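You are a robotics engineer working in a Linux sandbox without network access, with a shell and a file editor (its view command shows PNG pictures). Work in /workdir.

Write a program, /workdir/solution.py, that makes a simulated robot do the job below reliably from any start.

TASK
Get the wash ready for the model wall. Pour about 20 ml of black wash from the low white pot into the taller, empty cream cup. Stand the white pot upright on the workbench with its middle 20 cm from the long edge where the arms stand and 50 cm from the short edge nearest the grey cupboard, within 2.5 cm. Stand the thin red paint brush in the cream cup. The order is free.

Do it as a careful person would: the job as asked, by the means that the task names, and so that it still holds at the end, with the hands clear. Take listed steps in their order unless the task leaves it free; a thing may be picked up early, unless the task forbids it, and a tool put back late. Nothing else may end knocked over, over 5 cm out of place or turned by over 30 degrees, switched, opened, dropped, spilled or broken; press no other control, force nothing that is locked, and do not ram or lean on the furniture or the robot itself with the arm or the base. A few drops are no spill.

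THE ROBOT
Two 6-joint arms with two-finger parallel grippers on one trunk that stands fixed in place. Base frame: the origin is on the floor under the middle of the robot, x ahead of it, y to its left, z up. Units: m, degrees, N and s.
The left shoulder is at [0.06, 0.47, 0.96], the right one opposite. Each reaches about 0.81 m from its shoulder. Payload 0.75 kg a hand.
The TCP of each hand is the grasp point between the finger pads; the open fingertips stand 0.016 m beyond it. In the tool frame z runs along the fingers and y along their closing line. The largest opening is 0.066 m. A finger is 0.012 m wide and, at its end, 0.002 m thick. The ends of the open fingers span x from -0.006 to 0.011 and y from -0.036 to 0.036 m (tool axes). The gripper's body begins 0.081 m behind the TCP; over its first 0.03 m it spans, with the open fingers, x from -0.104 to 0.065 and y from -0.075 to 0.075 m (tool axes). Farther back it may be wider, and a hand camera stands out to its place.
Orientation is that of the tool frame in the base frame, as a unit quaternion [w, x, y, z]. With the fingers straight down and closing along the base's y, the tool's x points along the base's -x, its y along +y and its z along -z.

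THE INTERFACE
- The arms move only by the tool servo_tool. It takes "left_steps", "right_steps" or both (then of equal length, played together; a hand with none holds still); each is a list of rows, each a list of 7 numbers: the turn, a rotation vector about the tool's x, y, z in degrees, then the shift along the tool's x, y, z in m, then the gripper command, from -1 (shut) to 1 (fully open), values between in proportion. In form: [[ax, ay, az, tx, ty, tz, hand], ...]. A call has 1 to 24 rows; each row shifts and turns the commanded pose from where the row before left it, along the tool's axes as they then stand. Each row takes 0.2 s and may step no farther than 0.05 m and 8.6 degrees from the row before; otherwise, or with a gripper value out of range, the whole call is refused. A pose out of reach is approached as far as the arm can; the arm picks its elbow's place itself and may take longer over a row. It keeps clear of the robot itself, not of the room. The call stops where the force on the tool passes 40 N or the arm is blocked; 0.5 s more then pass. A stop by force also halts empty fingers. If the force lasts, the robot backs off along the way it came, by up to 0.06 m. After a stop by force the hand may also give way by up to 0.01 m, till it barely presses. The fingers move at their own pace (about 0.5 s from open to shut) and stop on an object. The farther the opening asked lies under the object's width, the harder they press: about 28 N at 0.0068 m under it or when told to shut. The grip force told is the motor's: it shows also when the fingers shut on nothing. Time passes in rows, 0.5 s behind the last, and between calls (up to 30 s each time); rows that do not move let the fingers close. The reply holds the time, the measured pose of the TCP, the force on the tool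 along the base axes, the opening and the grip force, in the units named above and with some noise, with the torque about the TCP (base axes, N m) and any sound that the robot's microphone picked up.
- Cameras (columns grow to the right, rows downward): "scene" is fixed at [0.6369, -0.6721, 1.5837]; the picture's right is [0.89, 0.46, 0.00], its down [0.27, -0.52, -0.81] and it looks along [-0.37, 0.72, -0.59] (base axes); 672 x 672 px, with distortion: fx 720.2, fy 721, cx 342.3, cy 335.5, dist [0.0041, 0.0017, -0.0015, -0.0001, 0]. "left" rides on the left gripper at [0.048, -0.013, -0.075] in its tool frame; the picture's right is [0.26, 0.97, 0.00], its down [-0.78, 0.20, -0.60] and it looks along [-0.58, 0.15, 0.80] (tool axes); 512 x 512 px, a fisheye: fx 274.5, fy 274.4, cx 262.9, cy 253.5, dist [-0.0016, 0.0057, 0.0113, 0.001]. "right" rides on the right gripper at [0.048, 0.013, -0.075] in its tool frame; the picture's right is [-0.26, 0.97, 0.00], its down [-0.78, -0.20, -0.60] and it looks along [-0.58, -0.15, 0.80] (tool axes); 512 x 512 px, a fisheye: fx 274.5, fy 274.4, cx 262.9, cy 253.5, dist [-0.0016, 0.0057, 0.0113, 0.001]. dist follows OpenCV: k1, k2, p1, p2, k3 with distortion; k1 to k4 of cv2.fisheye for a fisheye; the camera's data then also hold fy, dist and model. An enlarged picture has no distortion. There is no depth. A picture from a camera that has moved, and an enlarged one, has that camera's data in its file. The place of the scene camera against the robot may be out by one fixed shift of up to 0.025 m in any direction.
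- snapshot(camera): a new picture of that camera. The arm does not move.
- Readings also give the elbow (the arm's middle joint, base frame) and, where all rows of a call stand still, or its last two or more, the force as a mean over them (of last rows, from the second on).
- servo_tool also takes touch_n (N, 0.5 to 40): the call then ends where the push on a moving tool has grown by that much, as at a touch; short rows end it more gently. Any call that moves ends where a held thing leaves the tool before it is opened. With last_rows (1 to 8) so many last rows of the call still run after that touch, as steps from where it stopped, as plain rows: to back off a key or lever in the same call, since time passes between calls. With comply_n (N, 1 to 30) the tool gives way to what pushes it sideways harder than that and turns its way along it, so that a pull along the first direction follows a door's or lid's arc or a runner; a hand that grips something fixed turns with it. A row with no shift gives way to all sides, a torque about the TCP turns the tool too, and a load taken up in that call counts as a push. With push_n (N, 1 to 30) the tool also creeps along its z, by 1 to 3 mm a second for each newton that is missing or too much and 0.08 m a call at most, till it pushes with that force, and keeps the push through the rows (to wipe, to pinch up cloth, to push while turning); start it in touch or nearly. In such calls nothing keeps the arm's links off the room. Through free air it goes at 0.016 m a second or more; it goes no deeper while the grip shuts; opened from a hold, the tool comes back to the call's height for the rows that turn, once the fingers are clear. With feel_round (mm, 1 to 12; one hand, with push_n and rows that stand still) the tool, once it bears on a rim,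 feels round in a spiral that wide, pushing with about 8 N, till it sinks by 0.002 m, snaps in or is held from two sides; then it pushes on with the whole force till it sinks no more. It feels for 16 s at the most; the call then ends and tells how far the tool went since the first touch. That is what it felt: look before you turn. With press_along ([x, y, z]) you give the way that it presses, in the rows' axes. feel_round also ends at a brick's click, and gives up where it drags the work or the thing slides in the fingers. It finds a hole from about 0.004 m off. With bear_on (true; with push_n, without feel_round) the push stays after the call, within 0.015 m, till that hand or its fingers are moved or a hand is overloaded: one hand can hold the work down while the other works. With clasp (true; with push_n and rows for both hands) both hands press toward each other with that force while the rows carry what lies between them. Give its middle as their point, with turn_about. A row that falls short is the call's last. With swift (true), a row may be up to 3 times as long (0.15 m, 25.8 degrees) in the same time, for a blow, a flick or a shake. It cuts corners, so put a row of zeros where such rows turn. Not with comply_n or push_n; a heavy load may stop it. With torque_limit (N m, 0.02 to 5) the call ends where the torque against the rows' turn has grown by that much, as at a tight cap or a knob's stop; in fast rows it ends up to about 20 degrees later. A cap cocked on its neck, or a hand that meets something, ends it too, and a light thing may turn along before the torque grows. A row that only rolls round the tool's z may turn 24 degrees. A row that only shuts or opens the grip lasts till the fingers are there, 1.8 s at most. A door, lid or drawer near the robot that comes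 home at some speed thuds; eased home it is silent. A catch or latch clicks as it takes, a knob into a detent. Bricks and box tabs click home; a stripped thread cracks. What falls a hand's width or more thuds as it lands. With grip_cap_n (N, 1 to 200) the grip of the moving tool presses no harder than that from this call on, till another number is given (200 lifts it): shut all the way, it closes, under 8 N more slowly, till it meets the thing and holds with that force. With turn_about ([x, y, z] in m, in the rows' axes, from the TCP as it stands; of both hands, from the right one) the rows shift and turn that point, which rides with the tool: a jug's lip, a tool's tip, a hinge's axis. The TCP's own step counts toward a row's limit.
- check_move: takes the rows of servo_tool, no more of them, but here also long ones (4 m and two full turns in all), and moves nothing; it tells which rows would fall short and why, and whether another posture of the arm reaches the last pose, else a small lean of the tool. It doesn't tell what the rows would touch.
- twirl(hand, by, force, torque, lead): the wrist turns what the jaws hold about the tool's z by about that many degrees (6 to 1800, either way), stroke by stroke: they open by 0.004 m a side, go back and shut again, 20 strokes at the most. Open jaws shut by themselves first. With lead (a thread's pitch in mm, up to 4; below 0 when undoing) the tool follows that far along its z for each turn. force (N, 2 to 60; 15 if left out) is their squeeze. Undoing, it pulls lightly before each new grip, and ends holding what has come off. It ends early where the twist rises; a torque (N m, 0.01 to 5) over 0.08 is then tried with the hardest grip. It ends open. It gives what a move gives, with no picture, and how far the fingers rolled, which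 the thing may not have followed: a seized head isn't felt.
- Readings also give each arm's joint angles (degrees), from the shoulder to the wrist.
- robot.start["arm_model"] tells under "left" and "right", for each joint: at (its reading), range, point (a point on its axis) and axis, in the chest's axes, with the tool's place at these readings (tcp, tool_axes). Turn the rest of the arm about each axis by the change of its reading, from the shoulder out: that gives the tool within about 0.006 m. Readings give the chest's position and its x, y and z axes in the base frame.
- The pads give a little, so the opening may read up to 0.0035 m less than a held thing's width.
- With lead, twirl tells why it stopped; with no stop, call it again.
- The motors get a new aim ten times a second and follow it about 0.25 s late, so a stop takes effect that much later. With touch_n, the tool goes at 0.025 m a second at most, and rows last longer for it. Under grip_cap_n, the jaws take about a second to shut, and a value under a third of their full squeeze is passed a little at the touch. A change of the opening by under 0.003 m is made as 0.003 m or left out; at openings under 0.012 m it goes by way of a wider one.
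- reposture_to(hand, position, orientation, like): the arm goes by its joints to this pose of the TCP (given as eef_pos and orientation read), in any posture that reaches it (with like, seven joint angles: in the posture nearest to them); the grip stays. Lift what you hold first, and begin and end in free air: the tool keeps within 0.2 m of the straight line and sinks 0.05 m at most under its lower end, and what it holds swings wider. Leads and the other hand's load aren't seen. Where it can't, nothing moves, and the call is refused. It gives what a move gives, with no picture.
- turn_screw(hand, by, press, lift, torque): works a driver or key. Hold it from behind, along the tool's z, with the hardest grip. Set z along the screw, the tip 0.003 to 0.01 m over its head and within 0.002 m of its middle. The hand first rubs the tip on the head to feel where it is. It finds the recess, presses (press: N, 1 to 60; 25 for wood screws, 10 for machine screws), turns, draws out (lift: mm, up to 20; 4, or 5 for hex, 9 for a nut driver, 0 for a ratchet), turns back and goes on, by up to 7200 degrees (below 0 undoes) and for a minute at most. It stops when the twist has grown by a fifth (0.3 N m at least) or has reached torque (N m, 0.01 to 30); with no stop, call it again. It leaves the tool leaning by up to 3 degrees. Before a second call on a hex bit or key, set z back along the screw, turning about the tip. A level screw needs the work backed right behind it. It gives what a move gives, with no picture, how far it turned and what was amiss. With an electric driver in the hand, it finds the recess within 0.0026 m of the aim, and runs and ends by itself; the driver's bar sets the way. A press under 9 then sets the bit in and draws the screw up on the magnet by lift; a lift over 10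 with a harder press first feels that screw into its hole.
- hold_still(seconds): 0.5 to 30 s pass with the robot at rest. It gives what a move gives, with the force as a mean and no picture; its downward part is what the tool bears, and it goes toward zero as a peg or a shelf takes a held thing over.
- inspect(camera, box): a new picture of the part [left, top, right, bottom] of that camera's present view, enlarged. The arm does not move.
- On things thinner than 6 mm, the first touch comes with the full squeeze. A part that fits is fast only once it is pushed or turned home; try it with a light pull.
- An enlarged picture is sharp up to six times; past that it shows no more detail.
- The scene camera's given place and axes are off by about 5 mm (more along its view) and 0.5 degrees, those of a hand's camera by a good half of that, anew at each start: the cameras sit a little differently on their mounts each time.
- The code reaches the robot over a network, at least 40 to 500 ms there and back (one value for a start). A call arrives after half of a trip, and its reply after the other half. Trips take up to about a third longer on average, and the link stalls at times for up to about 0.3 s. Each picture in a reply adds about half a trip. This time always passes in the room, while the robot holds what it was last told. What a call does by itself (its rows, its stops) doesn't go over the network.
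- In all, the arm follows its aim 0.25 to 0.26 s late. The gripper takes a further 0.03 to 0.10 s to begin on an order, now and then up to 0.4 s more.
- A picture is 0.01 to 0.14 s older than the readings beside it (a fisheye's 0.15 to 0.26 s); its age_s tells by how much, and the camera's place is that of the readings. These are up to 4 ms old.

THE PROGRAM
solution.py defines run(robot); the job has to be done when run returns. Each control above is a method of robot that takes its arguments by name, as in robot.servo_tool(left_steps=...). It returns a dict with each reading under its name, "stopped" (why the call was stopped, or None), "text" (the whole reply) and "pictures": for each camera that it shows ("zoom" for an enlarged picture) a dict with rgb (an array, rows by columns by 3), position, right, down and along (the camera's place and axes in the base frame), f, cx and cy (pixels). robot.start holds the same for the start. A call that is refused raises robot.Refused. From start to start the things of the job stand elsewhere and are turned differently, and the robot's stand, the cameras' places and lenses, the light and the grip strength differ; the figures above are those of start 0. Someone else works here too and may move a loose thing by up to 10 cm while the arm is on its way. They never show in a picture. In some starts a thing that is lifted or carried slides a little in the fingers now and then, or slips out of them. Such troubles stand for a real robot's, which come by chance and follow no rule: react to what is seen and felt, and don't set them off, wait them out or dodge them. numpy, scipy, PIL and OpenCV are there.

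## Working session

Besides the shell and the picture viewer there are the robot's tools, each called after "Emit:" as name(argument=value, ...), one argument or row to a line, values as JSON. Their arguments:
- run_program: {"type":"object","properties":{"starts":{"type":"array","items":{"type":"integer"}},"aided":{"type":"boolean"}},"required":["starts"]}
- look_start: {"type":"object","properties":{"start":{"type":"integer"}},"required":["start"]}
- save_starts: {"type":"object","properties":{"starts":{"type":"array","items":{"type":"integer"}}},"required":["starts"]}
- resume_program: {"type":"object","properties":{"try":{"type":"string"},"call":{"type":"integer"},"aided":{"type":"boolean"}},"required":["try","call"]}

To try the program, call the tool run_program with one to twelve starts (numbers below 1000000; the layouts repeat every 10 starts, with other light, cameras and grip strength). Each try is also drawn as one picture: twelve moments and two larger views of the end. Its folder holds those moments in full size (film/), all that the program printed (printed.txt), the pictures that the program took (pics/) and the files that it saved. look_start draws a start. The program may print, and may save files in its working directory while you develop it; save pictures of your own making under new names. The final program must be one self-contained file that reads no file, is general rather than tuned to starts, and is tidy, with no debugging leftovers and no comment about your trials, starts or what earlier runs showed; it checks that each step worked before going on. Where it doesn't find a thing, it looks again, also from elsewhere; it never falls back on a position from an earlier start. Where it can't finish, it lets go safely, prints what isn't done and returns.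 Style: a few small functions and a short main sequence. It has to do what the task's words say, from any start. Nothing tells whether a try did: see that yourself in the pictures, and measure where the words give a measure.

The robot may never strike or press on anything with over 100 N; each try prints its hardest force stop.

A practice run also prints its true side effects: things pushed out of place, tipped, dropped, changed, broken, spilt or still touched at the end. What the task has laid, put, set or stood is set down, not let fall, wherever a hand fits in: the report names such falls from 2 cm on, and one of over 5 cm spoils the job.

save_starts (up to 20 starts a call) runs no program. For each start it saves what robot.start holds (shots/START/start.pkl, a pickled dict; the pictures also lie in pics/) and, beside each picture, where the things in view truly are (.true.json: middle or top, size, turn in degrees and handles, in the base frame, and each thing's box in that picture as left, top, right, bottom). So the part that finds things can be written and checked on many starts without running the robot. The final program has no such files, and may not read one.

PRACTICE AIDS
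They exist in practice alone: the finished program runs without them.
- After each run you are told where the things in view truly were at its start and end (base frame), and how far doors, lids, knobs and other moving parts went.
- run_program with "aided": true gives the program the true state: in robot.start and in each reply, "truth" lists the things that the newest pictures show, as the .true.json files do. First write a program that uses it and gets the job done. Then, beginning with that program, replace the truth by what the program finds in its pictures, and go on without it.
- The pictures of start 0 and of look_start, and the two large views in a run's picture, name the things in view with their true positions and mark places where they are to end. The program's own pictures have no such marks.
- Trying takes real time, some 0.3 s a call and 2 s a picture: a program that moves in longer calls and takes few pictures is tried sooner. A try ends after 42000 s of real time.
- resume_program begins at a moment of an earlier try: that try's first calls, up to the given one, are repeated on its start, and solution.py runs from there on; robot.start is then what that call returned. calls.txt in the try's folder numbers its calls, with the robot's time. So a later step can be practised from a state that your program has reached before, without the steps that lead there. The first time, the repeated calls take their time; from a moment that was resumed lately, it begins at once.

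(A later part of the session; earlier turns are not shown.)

Emit:
run_program(
  starts=[77,87,102,105,107,92,95,97,93,94,96,99],
  aided=true,
)

```text
start 77: the program ran to its end; ended at 630 s after 291 calls; force stops 0; side effects: red brush on the floor; picture: runs/033_start77/film.png
truly, at the start (base frame, m): wash pot middle [0.665, 0.197, 0.883], turned 14.0 degrees; mixing cup middle [0.384, 0.125, 0.89], turned 167.0 degrees; workbench top [0.7, -0.14, 0.86], turned 90.0 degrees; red paint brush middle [0.309, -0.182, 0.867], turned 91.0 degrees; lid middle [0.35, 0.3, 0.953], turned 65.0 degrees; lid middle [0.358, 0.358, 0.953], turned 77.0 degrees; black paint bottle middle [0.35, 0.3, 0.909], turned 65.0 degrees; model wall middle [0.406, -0.1, 0.895], turned 137.0 degrees; lid middle [0.35, 0.416, 0.953], turned 89.0 degrees; white paint bottle middle [0.358, 0.358, 0.909], turned 77.0 degrees; long palette middle [0.393, 0.034, 0.864], turned 90.0 degrees; square palette middle [0.448, -0.038, 0.864], turned 90.0 degrees; grey paint bottle middle [0.35, 0.416, 0.909], turned 89.0 degrees; cracked wall end middle [0.453, -0.145, 0.88], turned 137.0 degrees; lid middle [0.358, 0.474, 0.953], turned 101.0 degrees; small model wall middle [0.47, 0.33, 0.889], turned -84.0 degrees
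truly, at the end (base frame, m): wash pot middle [0.501, 0.197, 0.883], turned 0.0 degrees; mixing cup middle [0.378, 0.113, 0.89], turned 164.0 degrees; workbench top [0.7, -0.14, 0.86], turned 90.0 degrees; red paint brush middle [0.336, -0.248, 0.004], turned -113.0 degrees; lid middle [0.35, 0.416, 0.953], turned 89.0 degrees; lid middle [0.358, 0.358, 0.953], turned 77.0 degrees; lid middle [0.358, 0.474, 0.953], turned 101.0 degrees; lid middle [0.35, 0.3, 0.953], turned 65.0 degrees; lid middle [0.35, 0.532, 0.953], turned 113.0 degrees; grey paint bottle middle [0.35, 0.416, 0.909], turned 89.0 degrees; white paint bottle middle [0.358, 0.358, 0.909], turned 77.0 degrees; umber paint bottle middle [0.358, 0.474, 0.909], turned 101.0 degrees; black paint bottle middle [0.35, 0.3, 0.909], turned 65.0 degrees; ochre paint bottle middle [0.35, 0.532, 0.909], turned 113.0 degrees; dryer speed switch middle [0.437, -0.426, 0.91], slid to 0.0 (shut 0.0, open 0.02); dryer heat switch middle [0.431, -0.374, 0.902], slid to 0.01 (shut 0.0, open 0.02)
truly, parts that move: dryer heat switch slides from 0 (shut) to 20 (open) mm: 10 at the start, 10 to 10 on the way, 10 at the end; dryer speed switch slides from 0 (shut) to 20 (open) mm: 0 at the start, 0 to 0 on the way, 0 at the end; water spray bottle trigger turns from 0 (shut) to 20 (open) degrees: -0 at the start, -0 to -0 on the way, -0 at the end
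cup 0.0; pot 35.8; cup 16.9; pot 16.6; By their levels, the pot has given 19 ml and the cup holds 17 ml.
cup 19.5;

start 87: the program ran to its end; ended at 488 s after 271 calls; force stops 0; side effects: red brush on the floor; picture: runs/033_start87/film.png
truly, at the start (base frame, m): wash pot middle [0.665, 0.197, 0.883], turned 14.0 degrees; mixing cup middle [0.384, 0.125, 0.89], turned 167.0 degrees; workbench top [0.7, -0.14, 0.86], turned 90.0 degrees; red paint brush middle [0.309, -0.182, 0.867], turned 91.0 degrees; lid middle [0.35, 0.3, 0.953], turned 65.0 degrees; lid middle [0.358, 0.358, 0.953], turned 77.0 degrees; black paint bottle middle [0.35, 0.3, 0.909], turned 65.0 degrees; model wall middle [0.406, -0.1, 0.895], turned 137.0 degrees; white paint bottle middle [0.358, 0.358, 0.909], turned 77.0 degrees; lid middle [0.35, 0.416, 0.953], turned 89.0 degrees; long palette middle [0.393, 0.034, 0.864], turned 90.0 degrees; cracked wall end middle [0.453, -0.144, 0.88], turned 137.0 degrees; square palette middle [0.448, -0.038, 0.864], turned 90.0 degrees; grey paint bottle middle [0.35, 0.416, 0.909], turned 89.0 degrees; small model wall middle [0.47, 0.331, 0.889], turned -84.0 degrees; lid middle [0.358, 0.474, 0.953], turned 101.0 degrees
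truly, at the end (base frame, m): wash pot middle [0.503, 0.197, 0.883], turned 7.0 degrees; mixing cup middle [0.38, 0.115, 0.89], turned 176.0 degrees; workbench top [0.7, -0.14, 0.86], turned 90.0 degrees; red paint brush middle [0.335, -0.25, 0.004], turned -113.0 degrees; lid middle [0.35, 0.416, 0.953], turned 89.0 degrees; lid middle [0.358, 0.358, 0.953], turned 77.0 degrees; lid middle [0.358, 0.474, 0.953], turned 101.0 degrees; lid middle [0.35, 0.3, 0.953], turned 65.0 degrees; lid middle [0.35, 0.532, 0.953], turned 113.0 degrees; grey paint bottle middle [0.35, 0.416, 0.909], turned 89.0 degrees; white paint bottle middle [0.358, 0.358, 0.909], turned 77.0 degrees; umber paint bottle middle [0.358, 0.474, 0.909], turned 101.0 degrees; black paint bottle middle [0.35, 0.3, 0.909], turned 65.0 degrees; ochre paint bottle middle [0.35, 0.532, 0.909], turned 113.0 degrees; dryer speed switch middle [0.437, -0.426, 0.91], slid to 0.0 (shut 0.0, open 0.02); dryer heat switch middle [0.431, -0.374, 0.902], slid to 0.01 (shut 0.0, open 0.02)
truly, parts that move: dryer heat switch slides from 0 (shut) to 20 (open) mm: 10 at the start, 10 to 10 on the way, 10 at the end; dryer speed switch slides from 0 (shut) to 20 (open) mm: 0 at the start, 0 to 0 on the way, 0 at the end; water spray bottle trigger turns from 0 (shut) to 20 (open) degrees: -0 at the start, -0 to -0 on the way, -0 at the end
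cup 0.0; pot 37.9; cup 20.8; pot 18.6; By their levels, the pot has given 19 ml and the cup holds 21 ml.
cup 20.4;

start 102: the program ran to its end; ended at 474 s after 248 calls; force stops 0; side effects: spilled 5 ml or g; something was spilt; picture: runs/033_start102/film.png
truly, at the start (base frame, m): wash pot middle [0.645, 0.276, 0.883], turned 95.0 degrees; mixing cup middle [0.448, 0.172, 0.89], turned -75.0 degrees; workbench top [0.75, -0.09, 0.86], turned 90.0 degrees; red paint brush middle [0.359, -0.132, 0.867], turned 91.0 degrees; lid middle [0.4, 0.35, 0.953], turned 65.0 degrees; lid middle [0.408, 0.408, 0.953], turned 77.0 degrees; black paint bottle middle [0.4, 0.35, 0.909], turned 65.0 degrees; lid middle [0.4, 0.466, 0.953], turned 89.0 degrees; white paint bottle middle [0.408, 0.408, 0.909], turned 77.0 degrees; grey paint bottle middle [0.4, 0.466, 0.909], turned 89.0 degrees; lid middle [0.408, 0.524, 0.953], turned 101.0 degrees; dryer speed switch middle [0.487, -0.376, 0.91], slid to 0.0 (shut 0.0, open 0.02); small model wall middle [0.52, 0.38, 0.889], turned -84.0 degrees; dryer heat switch middle [0.481, -0.324, 0.902], slid to 0.01 (shut 0.0, open 0.02); umber paint bottle middle [0.408, 0.524, 0.909], turned 101.0 degrees; hair dryer middle [0.537, -0.369, 0.9], turned 6.0 degrees
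truly, at the end (base frame, m): wash pot middle [0.549, 0.243, 0.883], turned 69.0 degrees; mixing cup middle [0.449, 0.173, 0.89], turned -79.0 degrees; workbench top [0.75, -0.09, 0.86], turned 90.0 degrees; red paint brush middle [0.444, 0.207, 0.93], turned -80.0 degrees; lid middle [0.408, 0.408, 0.953], turned 77.0 degrees; lid middle [0.4, 0.35, 0.953], turned 65.0 degrees; lid middle [0.4, 0.466, 0.953], turned 89.0 degrees; lid middle [0.408, 0.524, 0.953], turned 101.0 degrees; white paint bottle middle [0.408, 0.408, 0.909], turned 77.0 degrees; black paint bottle middle [0.4, 0.35, 0.909], turned 65.0 degrees; grey paint bottle middle [0.4, 0.466, 0.909], turned 89.0 degrees; lid middle [0.4, 0.582, 0.953], turned 113.0 degrees; umber paint bottle middle [0.408, 0.524, 0.909], turned 101.0 degrees; ochre paint bottle middle [0.4, 0.582, 0.909], turned 113.0 degrees; dryer speed switch middle [0.487, -0.376, 0.91], slid to 0.0 (shut 0.0, open 0.02); dryer heat switch middle [0.481, -0.324, 0.902], slid to 0.01 (shut 0.0, open 0.02)
truly, parts that move: dryer speed switch slides from 0 (shut) to 20 (open) mm: 0 at the start, 0 to 0 on the way, 0 at the end; dryer heat switch slides from 0 (shut) to 20 (open) mm: 10 at the start, 10 to 10 on the way, 10 at the end; water spray bottle trigger turns from 0 (shut) to 20 (open) degrees: -0 at the start, -0 to -0 on the way, -0 at the end
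cup 0.0; pot 40.8; cup 18.4; pot 20.4; By their levels, the pot has given 20 ml and the cup holds 18 ml.
stand_brush: the brush is not where it was
cup 19.2;

start 105: the program ran to its end; ended at 410 s after 207 calls; force stops 0; side effects: spilled 5 ml or g; something was spilt; picture: runs/033_start105/film.png
truly, at the start (base frame, m): wash pot middle [0.493, 0.172, 0.883], turned 98.0 degrees; mixing cup middle [0.352, 0.097, 0.89], turned -19.0 degrees; workbench top [0.7, -0.19, 0.86], turned 90.0 degrees; red paint brush middle [0.309, -0.232, 0.867], turned 91.0 degrees; lid middle [0.35, 0.25, 0.953], turned 65.0 degrees; lid middle [0.358, 0.308, 0.953], turned 77.0 degrees; black paint bottle middle [0.35, 0.25, 0.909], turned 65.0 degrees; model wall middle [0.406, -0.15, 0.895], turned 137.0 degrees; long palette middle [0.393, -0.016, 0.864], turned 90.0 degrees; foam offcut middle [0.33, 0.032, 0.861], turned 140.0 degrees; white paint bottle middle [0.358, 0.308, 0.909], turned 77.0 degrees; lid middle [0.35, 0.366, 0.953], turned 89.0 degrees; square palette middle [0.448, -0.088, 0.864], turned 90.0 degrees; cracked wall end middle [0.453, -0.194, 0.88], turned 137.0 degrees; grey paint bottle middle [0.35, 0.366, 0.909], turned 89.0 degrees; rinse tin middle [0.528, -0.035, 0.901], turned 90.0 degrees
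truly, at the end (base frame, m): wash pot middle [0.502, 0.151, 0.883], turned 97.0 degrees; mixing cup middle [0.347, 0.101, 0.89], turned -24.0 degrees; workbench top [0.7, -0.19, 0.86], turned 90.0 degrees; red paint brush middle [0.379, 0.088, 0.931], turned 152.0 degrees; lid middle [0.358, 0.308, 0.953], turned 77.0 degrees; lid middle [0.35, 0.25, 0.953], turned 65.0 degrees; grey paint bottle middle [0.35, 0.366, 0.909], turned 89.0 degrees; ochre paint bottle middle [0.35, 0.482, 0.909], turned 113.0 degrees; white paint bottle middle [0.358, 0.308, 0.909], turned 77.0 degrees; dryer heat switch middle [0.431, -0.424, 0.902], slid to 0.01 (shut 0.0, open 0.02); black paint bottle middle [0.35, 0.25, 0.909], turned 65.0 degrees; dryer speed switch middle [0.437, -0.476, 0.91], slid to 0.0 (shut 0.0, open 0.02); hair dryer middle [0.487, -0.469, 0.9], turned 6.0 degrees; small model wall middle [0.47, 0.281, 0.889], turned -84.0 degrees; bare foam block middle [0.51, 0.421, 0.892], turned -102.0 degrees; water spray bottle middle [0.54, 0.57, 0.972], turned 150.0 degrees
truly, parts that move: dryer heat switch slides from 0 (shut) to 20 (open) mm: 10 at the start, 10 to 10 on the way, 10 at the end; dryer speed switch slides from 0 (shut) to 20 (open) mm: 0 at the start, 0 to 0 on the way, 0 at the end; water spray bottle trigger turns from 0 (shut) to 20 (open) degrees: -0 at the start, -0 to -0 on the way, -0 at the end
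cup 0.0; pot 37.0; cup 20.0; pot 17.0; By their levels, the pot has given 20 ml and the cup holds 20 ml.
cup 21.0;

start 107: the program ran to its end; ended at 619 s after 322 calls; force stops 0; side effects: red brush on the floor; spilled 3 ml or g; something was spilt; picture: runs/033_start107/film.png
truly, at the start (base frame, m): wash pot middle [0.665, 0.197, 0.883], turned 14.0 degrees; mixing cup middle [0.384, 0.125, 0.89], turned 167.0 degrees; workbench top [0.7, -0.14, 0.86], turned 90.0 degrees; red paint brush middle [0.309, -0.182, 0.867], turned 91.0 degrees; lid middle [0.35, 0.3, 0.953], turned 65.0 degrees; lid middle [0.358, 0.358, 0.953], turned 77.0 degrees; black paint bottle middle [0.35, 0.3, 0.909], turned 65.0 degrees; model wall middle [0.406, -0.1, 0.895], turned 137.0 degrees; lid middle [0.35, 0.416, 0.953], turned 89.0 degrees; white paint bottle middle [0.358, 0.358, 0.909], turned 77.0 degrees; long palette middle [0.393, 0.034, 0.864], turned 90.0 degrees; square palette middle [0.448, -0.038, 0.864], turned 90.0 degrees; cracked wall end middle [0.453, -0.145, 0.88], turned 137.0 degrees; grey paint bottle middle [0.35, 0.416, 0.909], turned 89.0 degrees; small model wall middle [0.47, 0.33, 0.889], turned -84.0 degrees; lid middle [0.358, 0.474, 0.953], turned 101.0 degrees
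truly, at the end (base frame, m): wash pot middle [0.502, 0.195, 0.883], turned -14.0 degrees; mixing cup middle [0.387, 0.114, 0.89], turned 178.0 degrees; workbench top [0.7, -0.14, 0.86], turned 90.0 degrees; red paint brush middle [0.347, -0.214, 0.004], turned -112.0 degrees; lid middle [0.35, 0.416, 0.953], turned 89.0 degrees; lid middle [0.358, 0.358, 0.953], turned 77.0 degrees; lid middle [0.358, 0.474, 0.953], turned 101.0 degrees; lid middle [0.35, 0.3, 0.953], turned 65.0 degrees; lid middle [0.35, 0.532, 0.953], turned 113.0 degrees; grey paint bottle middle [0.35, 0.416, 0.909], turned 89.0 degrees; white paint bottle middle [0.358, 0.358, 0.909], turned 77.0 degrees; umber paint bottle middle [0.358, 0.474, 0.909], turned 101.0 degrees; black paint bottle middle [0.35, 0.3, 0.909], turned 65.0 degrees; ochre paint bottle middle [0.35, 0.532, 0.909], turned 113.0 degrees; dryer speed switch middle [0.437, -0.426, 0.91], slid to 0.0 (shut 0.0, open 0.02); dryer heat switch middle [0.431, -0.374, 0.902], slid to 0.01 (shut 0.0, open 0.02)
truly, parts that move: dryer heat switch slides from 0 (shut) to 20 (open) mm: 10 at the start, 10 to 10 on the way, 10 at the end; dryer speed switch slides from 0 (shut) to 20 (open) mm: 0 at the start, 0 to 0 on the way, 0 at the end; water spray bottle trigger turns from 0 (shut) to 20 (open) degrees: -0 at the start, -0 to -0 on the way, -0 at the end
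cup 0.0; pot 39.3; cup 19.9; pot 19.7; By their levels, the pot has given 20 ml and the cup holds 20 ml.
cup 19.4;

start 92: the program ran to its end; ended at 552 s after 267 calls; force stops 0; side effects: red brush on the floor; picture: runs/033_start92/film.png
truly, at the start (base frame, m): wash pot middle [0.645, 0.276, 0.883], turned 95.0 degrees; mixing cup middle [0.448, 0.172, 0.89], turned -75.0 degrees; workbench top [0.75, -0.09, 0.86], turned 90.0 degrees; red paint brush middle [0.359, -0.132, 0.867], turned 91.0 degrees; lid middle [0.4, 0.582, 0.953], turned 113.0 degrees; brush pot middle [0.425, 0.67, 0.913], turned 90.0 degrees; dryer speed switch middle [0.487, -0.376, 0.91], slid to 0.0 (shut 0.0, open 0.02); ochre paint bottle middle [0.4, 0.582, 0.909], turned 113.0 degrees; lid middle [0.408, 0.524, 0.953], turned 101.0 degrees; dryer heat switch middle [0.481, -0.324, 0.902], slid to 0.01 (shut 0.0, open 0.02); hair dryer middle [0.537, -0.369, 0.9], turned 6.0 degrees; umber paint bottle middle [0.408, 0.524, 0.909], turned 101.0 degrees; lid middle [0.4, 0.466, 0.953], turned 89.0 degrees; grey paint bottle middle [0.4, 0.466, 0.909], turned 89.0 degrees; lid middle [0.408, 0.408, 0.953], turned 77.0 degrees; white paint bottle middle [0.408, 0.408, 0.909], turned 77.0 degrees
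truly, at the end (base frame, m): wash pot middle [0.551, 0.245, 0.883], turned 79.0 degrees; mixing cup middle [0.444, 0.176, 0.89], turned -76.0 degrees; workbench top [0.75, -0.09, 0.86], turned 90.0 degrees; red paint brush middle [0.404, -0.077, 0.004], turned 68.0 degrees; lid middle [0.408, 0.408, 0.953], turned 77.0 degrees; lid middle [0.4, 0.35, 0.953], turned 65.0 degrees; lid middle [0.4, 0.466, 0.953], turned 89.0 degrees; lid middle [0.408, 0.524, 0.953], turned 101.0 degrees; white paint bottle middle [0.408, 0.408, 0.909], turned 77.0 degrees; black paint bottle middle [0.4, 0.35, 0.909], turned 65.0 degrees; grey paint bottle middle [0.4, 0.466, 0.909], turned 89.0 degrees; lid middle [0.4, 0.582, 0.953], turned 113.0 degrees; umber paint bottle middle [0.408, 0.524, 0.909], turned 101.0 degrees; dryer speed switch middle [0.487, -0.376, 0.91], slid to 0.0 (shut 0.0, open 0.02); ochre paint bottle middle [0.4, 0.582, 0.909], turned 113.0 degrees; dryer heat switch middle [0.481, -0.324, 0.902], slid to 0.01 (shut 0.0, open 0.02)
truly, parts that move: dryer speed switch slides from 0 (shut) to 20 (open) mm: 0 at the start, 0 to 0 on the way, 0 at the end; dryer heat switch slides from 0 (shut) to 20 (open) mm: 10 at the start, 10 to 10 on the way, 10 at the end; water spray bottle trigger turns from 0 (shut) to 20 (open) degrees: -0 at the start, -0 to -0 on the way, -0 at the end
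cup 0.0; pot 43.5; cup 20.6; pot 23.5; By their levels, the pot has given 20 ml and the cup holds 21 ml.
cup 20.0;

start 95: the program ran to its end; ended at 398 s after 205 calls; force stops 0; side effects: none; picture: runs/033_start95/film.png
truly, at the start (base frame, m): wash pot middle [0.493, 0.172, 0.883], turned 98.0 degrees; mixing cup middle [0.352, 0.097, 0.89], turned -19.0 degrees; workbench top [0.7, -0.19, 0.86], turned 90.0 degrees; red paint brush middle [0.309, -0.232, 0.867], turned 91.0 degrees; lid middle [0.35, 0.25, 0.953], turned 65.0 degrees; lid middle [0.358, 0.308, 0.953], turned 77.0 degrees; black paint bottle middle [0.35, 0.25, 0.909], turned 65.0 degrees; lid middle [0.35, 0.366, 0.953], turned 89.0 degrees; white paint bottle middle [0.358, 0.308, 0.909], turned 77.0 degrees; model wall middle [0.406, -0.15, 0.895], turned 137.0 degrees; grey paint bottle middle [0.35, 0.366, 0.909], turned 89.0 degrees; lid middle [0.358, 0.424, 0.953], turned 101.0 degrees; long palette middle [0.393, -0.016, 0.864], turned 90.0 degrees; square palette middle [0.448, -0.088, 0.864], turned 90.0 degrees; small model wall middle [0.47, 0.281, 0.889], turned -84.0 degrees; umber paint bottle middle [0.358, 0.424, 0.909], turned 101.0 degrees
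truly, at the end (base frame, m): wash pot middle [0.5, 0.149, 0.883], turned 119.0 degrees; mixing cup middle [0.351, 0.098, 0.89], turned -19.0 degrees; workbench top [0.7, -0.19, 0.86], turned 90.0 degrees; red paint brush middle [0.385, 0.091, 0.931], turned 163.0 degrees; lid middle [0.35, 0.366, 0.953], turned 89.0 degrees; lid middle [0.358, 0.424, 0.953], turned 101.0 degrees; lid middle [0.358, 0.308, 0.953], turned 77.0 degrees; lid middle [0.35, 0.25, 0.953], turned 65.0 degrees; grey paint bottle middle [0.35, 0.366, 0.909], turned 89.0 degrees; umber paint bottle middle [0.358, 0.424, 0.909], turned 101.0 degrees; ochre paint bottle middle [0.35, 0.482, 0.909], turned 113.0 degrees; white paint bottle middle [0.358, 0.308, 0.909], turned 77.0 degrees; dryer heat switch middle [0.431, -0.424, 0.902], slid to 0.01 (shut 0.0, open 0.02); black paint bottle middle [0.35, 0.25, 0.909], turned 65.0 degrees; dryer speed switch middle [0.437, -0.476, 0.91], slid to 0.0 (shut 0.0, open 0.02); hair dryer middle [0.487, -0.469, 0.9], turned 6.0 degrees
truly, parts that move: dryer heat switch slides from 0 (shut) to 20 (open) mm: 10 at the start, 10 to 10 on the way, 10 at the end; dryer speed switch slides from 0 (shut) to 20 (open) mm: 0 at the start, 0 to 0 on the way, 0 at the end; water spray bottle trigger turns from 0 (shut) to 20 (open) degrees: -0 at the start, -0 to -0 on the way, -0 at the end
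cup 0.0; pot 39.9; cup 20.6; pot 20.6; By their levels, the pot has given 19 ml and the cup holds 21 ml.
cup 18.1;

start 97: the program ran to its end; ended at 708 s after 348 calls; force stops 0; side effects: red brush on the floor; spilled 3 ml or g; something was spilt; picture: runs/033_start97/film.png
truly, at the start (base frame, m): wash pot middle [0.665, 0.197, 0.883], turned 14.0 degrees; mixing cup middle [0.384, 0.125, 0.89], turned 167.0 degrees; workbench top [0.7, -0.14, 0.86], turned 90.0 degrees; red paint brush middle [0.309, -0.182, 0.867], turned 91.0 degrees; model wall middle [0.406, -0.1, 0.895], turned 137.0 degrees; lid middle [0.35, 0.532, 0.953], turned 113.0 degrees; brush pot middle [0.375, 0.62, 0.913], turned 90.0 degrees; long palette middle [0.393, 0.034, 0.864], turned 90.0 degrees; foam offcut middle [0.33, 0.082, 0.861], turned 140.0 degrees; ochre paint bottle middle [0.35, 0.532, 0.909], turned 113.0 degrees; square palette middle [0.448, -0.038, 0.864], turned 90.0 degrees; lid middle [0.358, 0.474, 0.953], turned 101.0 degrees; cracked wall end middle [0.453, -0.145, 0.88], turned 137.0 degrees; rinse tin middle [0.528, 0.015, 0.901], turned 90.0 degrees; umber paint bottle middle [0.358, 0.474, 0.909], turned 101.0 degrees; lid middle [0.35, 0.416, 0.953], turned 89.0 degrees
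truly, at the end (base frame, m): wash pot middle [0.499, 0.197, 0.883], turned 5.0 degrees; mixing cup middle [0.388, 0.123, 0.89], turned 173.0 degrees; workbench top [0.7, -0.14, 0.86], turned 90.0 degrees; red paint brush middle [0.34, -0.224, 0.004], turned -111.0 degrees; lid middle [0.35, 0.416, 0.953], turned 89.0 degrees; lid middle [0.358, 0.358, 0.953], turned 77.0 degrees; lid middle [0.358, 0.474, 0.953], turned 101.0 degrees; lid middle [0.35, 0.3, 0.953], turned 65.0 degrees; lid middle [0.35, 0.532, 0.953], turned 113.0 degrees; grey paint bottle middle [0.35, 0.416, 0.909], turned 89.0 degrees; white paint bottle middle [0.358, 0.358, 0.909], turned 77.0 degrees; umber paint bottle middle [0.358, 0.474, 0.909], turned 101.0 degrees; black paint bottle middle [0.35, 0.3, 0.909], turned 65.0 degrees; ochre paint bottle middle [0.35, 0.532, 0.909], turned 113.0 degrees; dryer speed switch middle [0.437, -0.426, 0.91], slid to 0.0 (shut 0.0, open 0.02); dryer heat switch middle [0.431, -0.374, 0.902], slid to 0.01 (shut 0.0, open 0.02)
truly, parts that move: dryer heat switch slides from 0 (shut) to 20 (open) mm: 10 at the start, 10 to 10 on the way, 10 at the end; dryer speed switch slides from 0 (shut) to 20 (open) mm: 0 at the start, 0 to 0 on the way, 0 at the end; water spray bottle trigger turns from 0 (shut) to 20 (open) degrees: -0 at the start, -0 to -0 on the way, -0 at the end
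cup 0.0; pot 40.7; cup 20.6; pot 21.2; By their levels, the pot has given 19 ml and the cup holds 21 ml.
stand_brush: the brush is not where it was
cup 16.3;

start 93: the program ran to its end; ended at 710 s after 391 calls; force stops 0; side effects: none; picture: runs/033_start93/film.png
truly, at the start (base frame, m): wash pot middle [0.693, 0.221, 0.883], turned -21.0 degrees; mixing cup middle [0.342, 0.175, 0.89], turned -173.0 degrees; workbench top [0.7, -0.14, 0.86], turned 90.0 degrees; red paint brush middle [0.309, -0.182, 0.867], turned 91.0 degrees; lid middle [0.35, 0.3, 0.953], turned 65.0 degrees; lid middle [0.358, 0.358, 0.953], turned 77.0 degrees; black paint bottle middle [0.35, 0.3, 0.909], turned 65.0 degrees; lid middle [0.35, 0.416, 0.953], turned 89.0 degrees; white paint bottle middle [0.358, 0.358, 0.909], turned 77.0 degrees; grey paint bottle middle [0.35, 0.416, 0.909], turned 89.0 degrees; lid middle [0.358, 0.474, 0.953], turned 101.0 degrees; dryer speed switch middle [0.437, -0.426, 0.91], slid to 0.0 (shut 0.0, open 0.02); small model wall middle [0.47, 0.33, 0.889], turned -84.0 degrees; dryer heat switch middle [0.431, -0.374, 0.902], slid to 0.01 (shut 0.0, open 0.02); umber paint bottle middle [0.358, 0.474, 0.909], turned 101.0 degrees; hair dryer middle [0.487, -0.419, 0.9], turned 6.0 degrees
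truly, at the end (base frame, m): wash pot middle [0.504, 0.202, 0.883], turned -49.0 degrees; mixing cup middle [0.365, 0.163, 0.89], turned -154.0 degrees; workbench top [0.7, -0.14, 0.86], turned 90.0 degrees; red paint brush middle [0.345, 0.191, 0.931], turned -53.0 degrees; lid middle [0.35, 0.416, 0.953], turned 89.0 degrees; lid middle [0.358, 0.358, 0.953], turned 77.0 degrees; lid middle [0.358, 0.474, 0.953], turned 101.0 degrees; lid middle [0.35, 0.3, 0.953], turned 65.0 degrees; grey paint bottle middle [0.35, 0.416, 0.909], turned 89.0 degrees; white paint bottle middle [0.358, 0.358, 0.909], turned 77.0 degrees; umber paint bottle middle [0.358, 0.474, 0.909], turned 101.0 degrees; black paint bottle middle [0.35, 0.3, 0.909], turned 65.0 degrees; dryer speed switch middle [0.437, -0.426, 0.91], slid to 0.0 (shut 0.0, open 0.02); dryer heat switch middle [0.431, -0.374, 0.902], slid to 0.01 (shut 0.0, open 0.02); ochre paint bottle middle [0.35, 0.532, 0.909], turned 113.0 degrees; hair dryer middle [0.487, -0.419, 0.9], turned 6.0 degrees
truly, parts that move: dryer speed switch slides from 0 (shut) to 20 (open) mm: 0 at the start, 0 to 0 on the way, 0 at the end; dryer heat switch slides from 0 (shut) to 20 (open) mm: 10 at the start, 10 to 10 on the way, 10 at the end; water spray bottle trigger turns from 0 (shut) to 20 (open) degrees: -0 at the start, -0 to -0 on the way, -0 at the end
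cup 0.0; pot 43.8; cup 19.9; pot 23.8; By their levels, the pot has given 20 ml and the cup holds 20 ml.
stand_brush: the brush is not where it was
stand_brush: the brush is not where it was
cup 19.2;

start 94: the program ran to its end; ended at 588 s after 300 calls; force stops 0; side effects: red brush on the floor; red brush was dropped, not set down; picture: runs/033_start94/film.png
truly, at the start (base frame, m): wash pot middle [0.655, 0.2, 0.883], turned -74.0 degrees; mixing cup middle [0.391, 0.174, 0.89], turned -106.0 degrees; workbench top [0.7, -0.14, 0.86], turned 90.0 degrees; red paint brush middle [0.309, -0.182, 0.867], turned 91.0 degrees; lid middle [0.35, 0.3, 0.953], turned 65.0 degrees; lid middle [0.358, 0.358, 0.953], turned 77.0 degrees; black paint bottle middle [0.35, 0.3, 0.909], turned 65.0 degrees; model wall middle [0.406, -0.1, 0.895], turned 137.0 degrees; lid middle [0.35, 0.416, 0.953], turned 89.0 degrees; white paint bottle middle [0.358, 0.358, 0.909], turned 77.0 degrees; long palette middle [0.393, 0.034, 0.864], turned 90.0 degrees; square palette middle [0.448, -0.038, 0.864], turned 90.0 degrees; grey paint bottle middle [0.35, 0.416, 0.909], turned 89.0 degrees; cracked wall end middle [0.453, -0.145, 0.88], turned 137.0 degrees; lid middle [0.358, 0.474, 0.953], turned 101.0 degrees; small model wall middle [0.47, 0.33, 0.889], turned -84.0 degrees
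truly, at the end (base frame, m): wash pot middle [0.499, 0.196, 0.883], turned -120.0 degrees; mixing cup middle [0.394, 0.158, 0.89], turned -88.0 degrees; workbench top [0.7, -0.14, 0.86], turned 90.0 degrees; red paint brush middle [0.333, -0.256, 0.004], turned -114.0 degrees; lid middle [0.35, 0.416, 0.953], turned 89.0 degrees; lid middle [0.358, 0.358, 0.953], turned 77.0 degrees; lid middle [0.35, 0.3, 0.953], turned 65.0 degrees; grey paint bottle middle [0.35, 0.416, 0.909], turned 89.0 degrees; white paint bottle middle [0.358, 0.358, 0.909], turned 77.0 degrees; black paint bottle middle [0.35, 0.3, 0.909], turned 65.0 degrees; ochre paint bottle middle [0.35, 0.532, 0.909], turned 113.0 degrees; dryer speed switch middle [0.437, -0.426, 0.91], slid to 0.0 (shut 0.0, open 0.02); dryer heat switch middle [0.431, -0.374, 0.902], slid to 0.01 (shut 0.0, open 0.02); hair dryer middle [0.487, -0.419, 0.9], turned 6.0 degrees; small model wall middle [0.47, 0.33, 0.889], turned -84.0 degrees; bare foam block middle [0.51, 0.47, 0.892], turned -102.0 degrees
truly, parts that move: dryer heat switch slides from 0 (shut) to 20 (open) mm: 10 at the start, 10 to 10 on the way, 10 at the end; dryer speed switch slides from 0 (shut) to 20 (open) mm: 0 at the start, 0 to 0 on the way, 0 at the end; water spray bottle trigger turns from 0 (shut) to 20 (open) degrees: -0 at the start, -0 to -0 on the way, -0 at the end
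cup 0.0; pot 37.5; cup 21.9; pot 16.9; By their levels, the pot has given 21 ml and the cup holds 22 ml.
stand_brush: the brush is not where it was
cup 22.7;

start 96: the program ran to its end; ended at 361 s after 176 calls; force stops 0; side effects: red brush on the floor; red brush was dropped, not set down; picture: runs/033_start96/film.png
truly, at the start (base frame, m): wash pot middle [0.682, 0.235, 0.883], turned 115.0 degrees; mixing cup middle [0.411, 0.177, 0.89], turned 26.0 degrees; workbench top [0.75, -0.14, 0.86], turned 90.0 degrees; red paint brush middle [0.359, -0.182, 0.867], turned 91.0 degrees; lid middle [0.4, 0.532, 0.953], turned 113.0 degrees; brush pot middle [0.425, 0.62, 0.913], turned 90.0 degrees; dryer speed switch middle [0.487, -0.426, 0.91], slid to 0.0 (shut 0.0, open 0.02); dryer heat switch middle [0.481, -0.374, 0.902], slid to 0.01 (shut 0.0, open 0.02); ochre paint bottle middle [0.4, 0.532, 0.909], turned 113.0 degrees; lid middle [0.408, 0.474, 0.953], turned 101.0 degrees; hair dryer middle [0.537, -0.419, 0.9], turned 6.0 degrees; umber paint bottle middle [0.408, 0.474, 0.909], turned 101.0 degrees; lid middle [0.4, 0.416, 0.953], turned 89.0 degrees; grey paint bottle middle [0.4, 0.416, 0.909], turned 89.0 degrees; water spray bottle middle [0.59, 0.62, 0.972], turned 150.0 degrees; lid middle [0.408, 0.358, 0.953], turned 77.0 degrees
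truly, at the end (base frame, m): wash pot middle [0.552, 0.201, 0.883], turned 110.0 degrees; mixing cup middle [0.424, 0.171, 0.89], turned 33.0 degrees; workbench top [0.75, -0.14, 0.86], turned 90.0 degrees; red paint brush middle [0.352, -0.211, 0.004], turned -114.0 degrees; lid middle [0.4, 0.416, 0.953], turned 89.0 degrees; lid middle [0.408, 0.358, 0.953], turned 77.0 degrees; lid middle [0.408, 0.474, 0.953], turned 101.0 degrees; lid middle [0.4, 0.3, 0.953], turned 65.0 degrees; lid middle [0.4, 0.532, 0.953], turned 113.0 degrees; grey paint bottle middle [0.4, 0.416, 0.909], turned 89.0 degrees; white paint bottle middle [0.408, 0.358, 0.909], turned 77.0 degrees; umber paint bottle middle [0.408, 0.474, 0.909], turned 101.0 degrees; black paint bottle middle [0.4, 0.3, 0.909], turned 65.0 degrees; ochre paint bottle middle [0.4, 0.532, 0.909], turned 113.0 degrees; dryer speed switch middle [0.487, -0.426, 0.91], slid to 0.0 (shut 0.0, open 0.02); dryer heat switch middle [0.481, -0.374, 0.902], slid to 0.01 (shut 0.0, open 0.02)
truly, parts that move: dryer speed switch slides from 0 (shut) to 20 (open) mm: 0 at the start, 0 to 0 on the way, 0 at the end; dryer heat switch slides from 0 (shut) to 20 (open) mm: 10 at the start, 10 to 10 on the way, 10 at the end; water spray bottle trigger turns from 0 (shut) to 20 (open) degrees: -0 at the start, -0 to -0 on the way, -0 at the end
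cup 0.0; pot 46.4; cup 18.4; pot 27.1; By their levels, the pot has given 19 ml and the cup holds 18 ml.
cup 18.7;

start 99: the program ran to its end; ended at 646 s after 316 calls; force stops 0; side effects: none; picture: runs/033_start99/film.png
truly, at the start (base frame, m): wash pot middle [0.633, 0.138, 0.883], turned -40.0 degrees; mixing cup middle [0.399, 0.13, 0.89], turned -34.0 degrees; workbench top [0.75, -0.19, 0.86], turned 90.0 degrees; red paint brush middle [0.359, -0.232, 0.867], turned 91.0 degrees; lid middle [0.4, 0.482, 0.953], turned 113.0 degrees; brush pot middle [0.425, 0.57, 0.913], turned 90.0 degrees; model wall middle [0.456, -0.15, 0.895], turned 137.0 degrees; long palette middle [0.443, -0.016, 0.864], turned 90.0 degrees; ochre paint bottle middle [0.4, 0.482, 0.909], turned 113.0 degrees; lid middle [0.408, 0.424, 0.953], turned 101.0 degrees; square palette middle [0.498, -0.088, 0.864], turned 90.0 degrees; cracked wall end middle [0.503, -0.195, 0.88], turned 137.0 degrees; umber paint bottle middle [0.408, 0.424, 0.909], turned 101.0 degrees; rinse tin middle [0.578, -0.035, 0.901], turned 90.0 degrees; lid middle [0.4, 0.366, 0.953], turned 89.0 degrees; lid middle [0.4, 0.25, 0.953], turned 65.0 degrees
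truly, at the end (base frame, m): wash pot middle [0.553, 0.155, 0.883], turned -42.0 degrees; mixing cup middle [0.389, 0.137, 0.89], turned -15.0 degrees; workbench top [0.75, -0.19, 0.86], turned 90.0 degrees; red paint brush middle [0.409, 0.11, 0.931], turned 130.0 degrees; lid middle [0.4, 0.366, 0.953], turned 89.0 degrees; lid middle [0.408, 0.424, 0.953], turned 101.0 degrees; lid middle [0.4, 0.482, 0.953], turned 113.0 degrees; lid middle [0.408, 0.308, 0.953], turned 77.0 degrees; lid middle [0.4, 0.25, 0.953], turned 65.0 degrees; grey paint bottle middle [0.4, 0.366, 0.909], turned 89.0 degrees; umber paint bottle middle [0.408, 0.424, 0.909], turned 101.0 degrees; ochre paint bottle middle [0.4, 0.482, 0.909], turned 113.0 degrees; white paint bottle middle [0.408, 0.308, 0.909], turned 77.0 degrees; black paint bottle middle [0.4, 0.25, 0.909], turned 65.0 degrees; dryer heat switch middle [0.481, -0.424, 0.902], slid to 0.01 (shut 0.0, open 0.02); brush pot middle [0.425, 0.57, 0.913], turned 90.0 degrees
truly, parts that move: dryer heat switch slides from 0 (shut) to 20 (open) mm: 10 at the start, 10 to 10 on the way, 10 at the end; dryer speed switch slides from 0 (shut) to 20 (open) mm: 0 at the start, 0 to 0 on the way, 0 at the end; water spray bottle trigger turns from 0 (shut) to 20 (open) degrees: -0 at the start, -0 to -0 on the way, -0 at the end
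cup 0.0; pot 35.4; cup 21.8; pot 15.0; By their levels, the pot has given 20 ml and the cup holds 22 ml.
cup 19.3;
```

```bash
cd /workdir; for s in 77 87 102 105 107 92 95 97 93 94 96 99; do echo "== $s"; grep -E "EXP|TROUBLE|STOP|EXTRA" runs/033_start$s/notes.txt | grep -v "^STOP.*touch" | sed -E 's/\[\[.*\]\]//; s/\| \[0.*//' | cut -c1-150; done
```

```text
== 77
STOP 97 stopped in row 11 (left hand): the force on the tool changed by as much as was asked; the commanded pose now lies on the row's line, as far al
STOP 131 stopped in row 8 (right hand): the force on the tool changed by as much as was asked; the commanded pose now lies on the row's line, as far a
EXP seat 0  | -15.0,31.0,40.0 y-62 cup 384.0,125.0 y167.0 | -15.0,31.0,40.0 y-63 cup 384.0,125.0 y167.0 
EXP seat 1  | 33.0,-10.0,41.0 y163 cup 381.0,130.0 y168.0 | 33.0,-10.0,41.0 y163 cup 381.0,130.0 y168.0 
EXP seat 2  | 0.0,35.0,41.0 y-81 cup 384.0,123.0 y167.0 | 0.0,35.0,41.0 y-81 cup 384.0,123.0 y167.0 
EXP seat 3  | 24.0,-24.0,41.0 y137 cup 382.0,128.0 y166.0 | 24.0,-24.0,41.0 y137 cup 382.0,128.0 y166.0 
EXP seat 4  | 12.0,32.0,41.0 y-103 cup 381.0,118.0 y162.0 | 12.0,32.0,41.0 y-103 cup 381.0,118.0 y162.0 
EXP ended the brush is not in the fingers
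EXTRA 291 {'heard': 'thud, thud'}
== 87
STOP 100 stopped in row 13 (left hand): the force on the tool changed by as much as was asked; the commanded pose now lies on the row's line, as far a
STOP 136 stopped in row 9 (right hand): the force on the tool changed by as much as was asked; the commanded pose now lies on the row's line, as far a
EXP seat 0  | -16.0,30.0,41.0 y-59 cup 384.0,126.0 y167.0 | -16.0,30.0,41.0 y-60 cup 384.0,126.0 y167.0 
EXP seat 1  | 31.0,-15.0,41.0 y155 cup 379.0,130.0 y171.0 | 31.0,-15.0,41.0 y155 cup 379.0,130.0 y171.0 
EXP seat 2  | -4.0,34.0,41.0 y-79 cup 381.0,115.0 y-176.0 | -4.0,34.0,41.0 y-79 cup 381.0,115.0 y-176.0 
EXP seat 3  | 33.0,-10.0,41.0 y169 cup 376.0,119.0 y-177.0 | 33.0,-10.0,41.0 y169 cup 376.0,119.0 y-177.0 
EXP ended the brush is not in the fingers
EXTRA 271 {'heard': 'thud, thud'}
== 102
STOP 94 stopped in row 11 (left hand): the force on the tool changed by as much as was asked; the commanded pose now lies on the row's line, as far al
EXP ended the brush is not where it was
STOP 146 stopped in row 12 (right hand): the force on the tool changed by as much as was asked; the commanded pose now lies on the row's line, as far 
EXP seat 0  | -10.0,33.0,41.0 y-66 cup 448.0,172.0 y-75.0 | -10.0,33.0,41.0 y-66 cup 448.0,172.0 y-75.0 
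EXP seat 1  | 34.0,-3.0,41.0 y167 cup 447.0,172.0 y-77.0 | 34.0,-3.0,41.0 y167 cup 447.0,172.0 y-77.0 
EXP seat 2  | -5.0,34.0,40.0 y-80 cup 449.0,173.0 y-79.0 | -5.0,34.0,40.0 y-80 cup 449.0,173.0 y-79.0 
EXP ended the right arm can't reach [0.43 0.23 0.94]
== 105
STOP 94 stopped in row 10 (left hand): the force on the tool changed by as much as was asked; the commanded pose now lies on the row's line, as far al
STOP 130 stopped in row 7 (right hand): the force on the tool changed by as much as was asked; the commanded pose now lies on the row's line, as far a
EXP seat 0  | -15.0,31.0,41.0 y-58 cup 352.0,97.0 y-19.0 | -15.0,31.0,41.0 y-58 cup 352.0,97.0 y-19.0 
EXP seat 1  | 31.0,-16.0,41.0 y149 cup 347.0,101.0 y-24.0 | 32.0,-16.0,41.0 y149 cup 347.0,101.0 y-24.0 
EXP ended the right arm can't reach [0.39 0.07 0.94]
== 107
STOP 99 stopped in row 12 (left hand): the force on the tool changed by as much as was asked; the commanded pose now lies on the row's line, as far al
STOP 135 stopped in row 10 (right hand): the force on the tool changed by as much as was asked; the commanded pose now lies on the row's line, as far 
EXP seat 0  | -16.0,31.0,41.0 y-56 cup 384.0,125.0 y167.0 | -16.0,31.0,41.0 y-56 cup 384.0,125.0 y167.0 
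EXP seat 1  | 33.0,-11.0,41.0 y157 cup 383.0,126.0 y167.0 | 33.0,-10.0,41.0 y157 cup 383.0,126.0 y167.0 
EXP seat 2  | 1.0,35.0,41.0 y-86 cup 388.0,119.0 y168.0 | 1.0,35.0,41.0 y-86 cup 388.0,119.0 y168.0 
EXP seat 3  | 34.0,-5.0,40.0 y172 cup 387.0,123.0 y171.0 | 34.0,-5.0,40.0 y172 cup 387.0,123.0 y171.0 
EXP seat 4  | 20.0,-27.0,41.0 y127 cup 392.0,121.0 y165.0 | 20.0,-27.0,41.0 y127 cup 392.0,121.0 y165.0 
EXP seat 5  | 4.0,34.0,40.0 y-95 cup 394.0,115.0 y163.0 | 4.0,34.0,40.0 y-95 cup 394.0,115.0 y163.0 
EXP ended the brush is not in the fingers
EXTRA 322 {'heard': 'thud, thud'}
== 92
STOP 99 stopped in row 9 (left hand): the force on the tool changed by as much as was asked; the commanded pose now lies on the row's line, as far alo
STOP 134 stopped in row 10 (right hand): the force on the tool changed by as much as was asked; the commanded pose now lies on the row's line, as far 
EXP seat 0  | -10.0,33.0,41.0 y-66 cup 448.0,172.0 y-75.0 | -10.0,33.0,41.0 y-66 cup 448.0,172.0 y-75.0 
EXP seat 1  | 30.0,-18.0,41.0 y147 cup 444.0,176.0 y-76.0 | 30.0,-17.0,41.0 y147 cup 444.0,176.0 y-76.0 
EXP seat 2  | -20.0,28.0,40.0 y-53 cup 444.0,176.0 y-76.0 | -20.0,28.0,40.0 y-53 cup 444.0,176.0 y-76.0 
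EXP seat 3  | 25.0,-23.0,41.0 y136 cup 444.0,176.0 y-76.0 | 25.0,-23.0,41.0 y135 cup 444.0,176.0 y-76.0 
EXP ended the brush is not in the fingers
EXTRA 267 {'heard': 'thud'}
== 95
STOP 93 stopped in row 9 (left hand): the force on the tool changed by as much as was asked; the commanded pose now lies on the row's line, as far alo
STOP 129 stopped in row 10 (right hand): the force on the tool changed by as much as was asked; the commanded pose now lies on the row's line, as far 
EXP seat 0  | -14.0,32.0,41.0 y-57 cup 352.0,97.0 y-19.0 | -14.0,32.0,41.0 y-57 cup 352.0,97.0 y-19.0 
EXP seat 1  | 34.0,-6.0,41.0 y163 cup 351.0,98.0 y-19.0 | 34.0,-6.0,41.0 y163 cup 351.0,98.0 y-19.0 
EXP ended the right arm can't reach [0.39 0.07 0.94]
== 97
STOP 95 stopped in row 14 (left hand): the force on the tool changed by as much as was asked; the commanded pose now lies on the row's line, as far al
EXP ended the brush is not where it was
STOP 151 stopped in row 9 (right hand): the force on the tool changed by as much as was asked; the commanded pose now lies on the row's line, as far a
EXP seat 0  | -16.0,31.0,41.0 y-57 cup 384.0,125.0 y167.0 | -16.0,31.0,41.0 y-57 cup 384.0,125.0 y167.0 
EXP seat 1  | 30.0,-15.0,41.0 y148 cup 381.0,128.0 y167.0 | 30.0,-15.0,41.0 y148 cup 381.0,128.0 y167.0 
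EXP seat 2  | 34.0,-8.0,40.0 y165 cup 382.0,123.0 y168.0 | 34.0,-8.0,40.0 y165 cup 382.0,123.0 y168.0 
EXP seat 3  | -1.0,35.0,41.0 y-80 cup 385.0,121.0 y167.0 | -1.0,35.0,41.0 y-80 cup 385.0,121.0 y167.0 
EXP seat 4  | -10.0,32.0,41.0 y-66 cup 385.0,123.0 y167.0 | -10.0,32.0,41.0 y-66 cup 385.0,123.0 y167.0 
EXP seat 5  | 29.0,-19.0,40.0 y148 cup 387.0,125.0 y172.0 | 29.0,-19.0,40.0 y148 cup 387.0,125.0 y172.0 
EXP ended the brush is not in the fingers
EXTRA 348 {'heard': 'thud, thud'}
== 93
STOP 93 stopped in row 14 (left hand): the force on the tool changed by as much as was asked; the commanded pose now lies on the row's line, as far al
EXP ended the brush is not where it was
EXP ended the brush is not where it was
STOP 168 stopped in row 9 (right hand): the force on the tool changed by as much as was asked; the commanded pose now lies on the row's line, as far a
EXP seat 0  | 34.0,4.0,40.0 y-173 cup 342.0,175.0 y-173.0 | 34.0,4.0,40.0 y-173 cup 342.0,175.0 y-173.0 
EXP seat 1  | -32.0,12.0,40.0 y-20 cup 350.0,172.0 y-173.0 | -33.0,11.0,40.0 y-19 cup 350.0,172.0 y-173.0 
EXP seat 2  | 33.0,8.0,41.0 y-159 cup 348.0,172.0 y-173.0 | 33.0,8.0,41.0 y-159 cup 348.0,172.0 y-173.0 
EXP seat 3  | -22.0,26.0,41.0 y-50 cup 355.0,165.0 y-162.0 | -22.0,26.0,41.0 y-50 cup 355.0,165.0 y-162.0 
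EXP seat 4  | 35.0,-3.0,40.0 y177 cup 354.0,165.0 y-160.0 | 35.0,-3.0,40.0 y177 cup 354.0,165.0 y-160.0 
EXP seat 5  | -32.0,12.0,41.0 y-17 cup 362.0,161.0 y-157.0 | -32.0,12.0,41.0 y-17 cup 362.0,161.0 y-157.0 
EXP seat 6  | -20.0,28.0,41.0 y-53 cup 365.0,163.0 y-154.0 | -20.0,28.0,41.0 y-53 cup 365.0,163.0 y-154.0 
== 94
STOP 102 stopped in row 10 (left hand): the force on the tool changed by as much as was asked; the commanded pose now lies on the row's line, as far a
EXP ended the brush is not where it was
STOP 157 stopped in row 8 (right hand): the force on the tool changed by as much as was asked; the commanded pose now lies on the row's line, as far a
EXP seat 0  | 34.0,6.0,41.0 y-172 cup 391.0,174.0 y-106.0 | 34.0,6.0,41.0 y-172 cup 391.0,174.0 y-106.0 
EXP seat 1  | -26.0,23.0,40.0 y-40 cup 398.0,163.0 y-93.0 | -26.0,23.0,40.0 y-40 cup 398.0,163.0 y-93.0 
EXP seat 2  | -28.0,20.0,40.0 y-38 cup 399.0,164.0 y-92.0 | -27.0,20.0,40.0 y-38 cup 399.0,164.0 y-92.0 
EXP seat 3  | 31.0,15.0,41.0 y-156 cup 396.0,166.0 y-90.0 | 31.0,15.0,41.0 y-156 cup 396.0,166.0 y-90.0 
EXP ended the brush is not in the fingers
EXTRA 300 {'heard': 'thud, thud'}
== 96
STOP 96 stopped in row 12 (left hand): the force on the tool changed by as much as was asked; the commanded pose now lies on the row's line, as far al
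STOP 130 stopped in row 8 (right hand): the force on the tool changed by as much as was asked; the commanded pose now lies on the row's line, as far a
EXP seat 0  | 34.0,4.0,41.0 y-175 cup 411.0,177.0 y26.0 | 34.0,3.0,41.0 y-175 cup 411.0,177.0 y26.0 
TROUBLE track_brush the brush is not in the fingers
EXP ended the brush is not in the fingers
EXTRA 176 {'heard': 'thud, thud'}
== 99
STOP 94 stopped in row 9 (left hand): the force on the tool changed by as much as was asked; the commanded pose now lies on the row's line, as far alo
STOP 129 stopped in row 8 (right hand): the force on the tool changed by as much as was asked; the commanded pose now lies on the row's line, as far a
EXP seat 0  | -15.0,31.0,41.0 y-60 cup 399.0,130.0 y-35.0 | -15.0,31.0,41.0 y-59 cup 399.0,130.0 y-35.0 
EXP seat 1  | 31.0,-14.0,41.0 y153 cup 395.0,133.0 y-36.0 | 31.0,-14.0,41.0 y153 cup 395.0,133.0 y-36.0 
EXP seat 2  | 0.0,34.0,41.0 y-92 cup 400.0,121.0 y-36.0 | 0.0,34.0,41.0 y-92 cup 400.0,121.0 y-36.0 
EXP seat 3  | -25.0,23.0,40.0 y-41 cup 395.0,135.0 y-17.0 | -25.0,23.0,40.0 y-41 cup 395.0,135.0 y-17.0 
EXP seat 4  | -25.0,22.0,40.0 y-41 cup 388.0,138.0 y-15.0 | -25.0,22.0,40.0 y-41 cup 388.0,138.0 y-15.0 
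EXP seat 5  | 20.0,-27.0,41.0 y129 cup 389.0,137.0 y-15.0 | 20.0,-27.0,41.0 y129 cup 389.0,137.0 y-15.0 
EXP ended the right arm can't reach [0.42 0.1  0.93]
```

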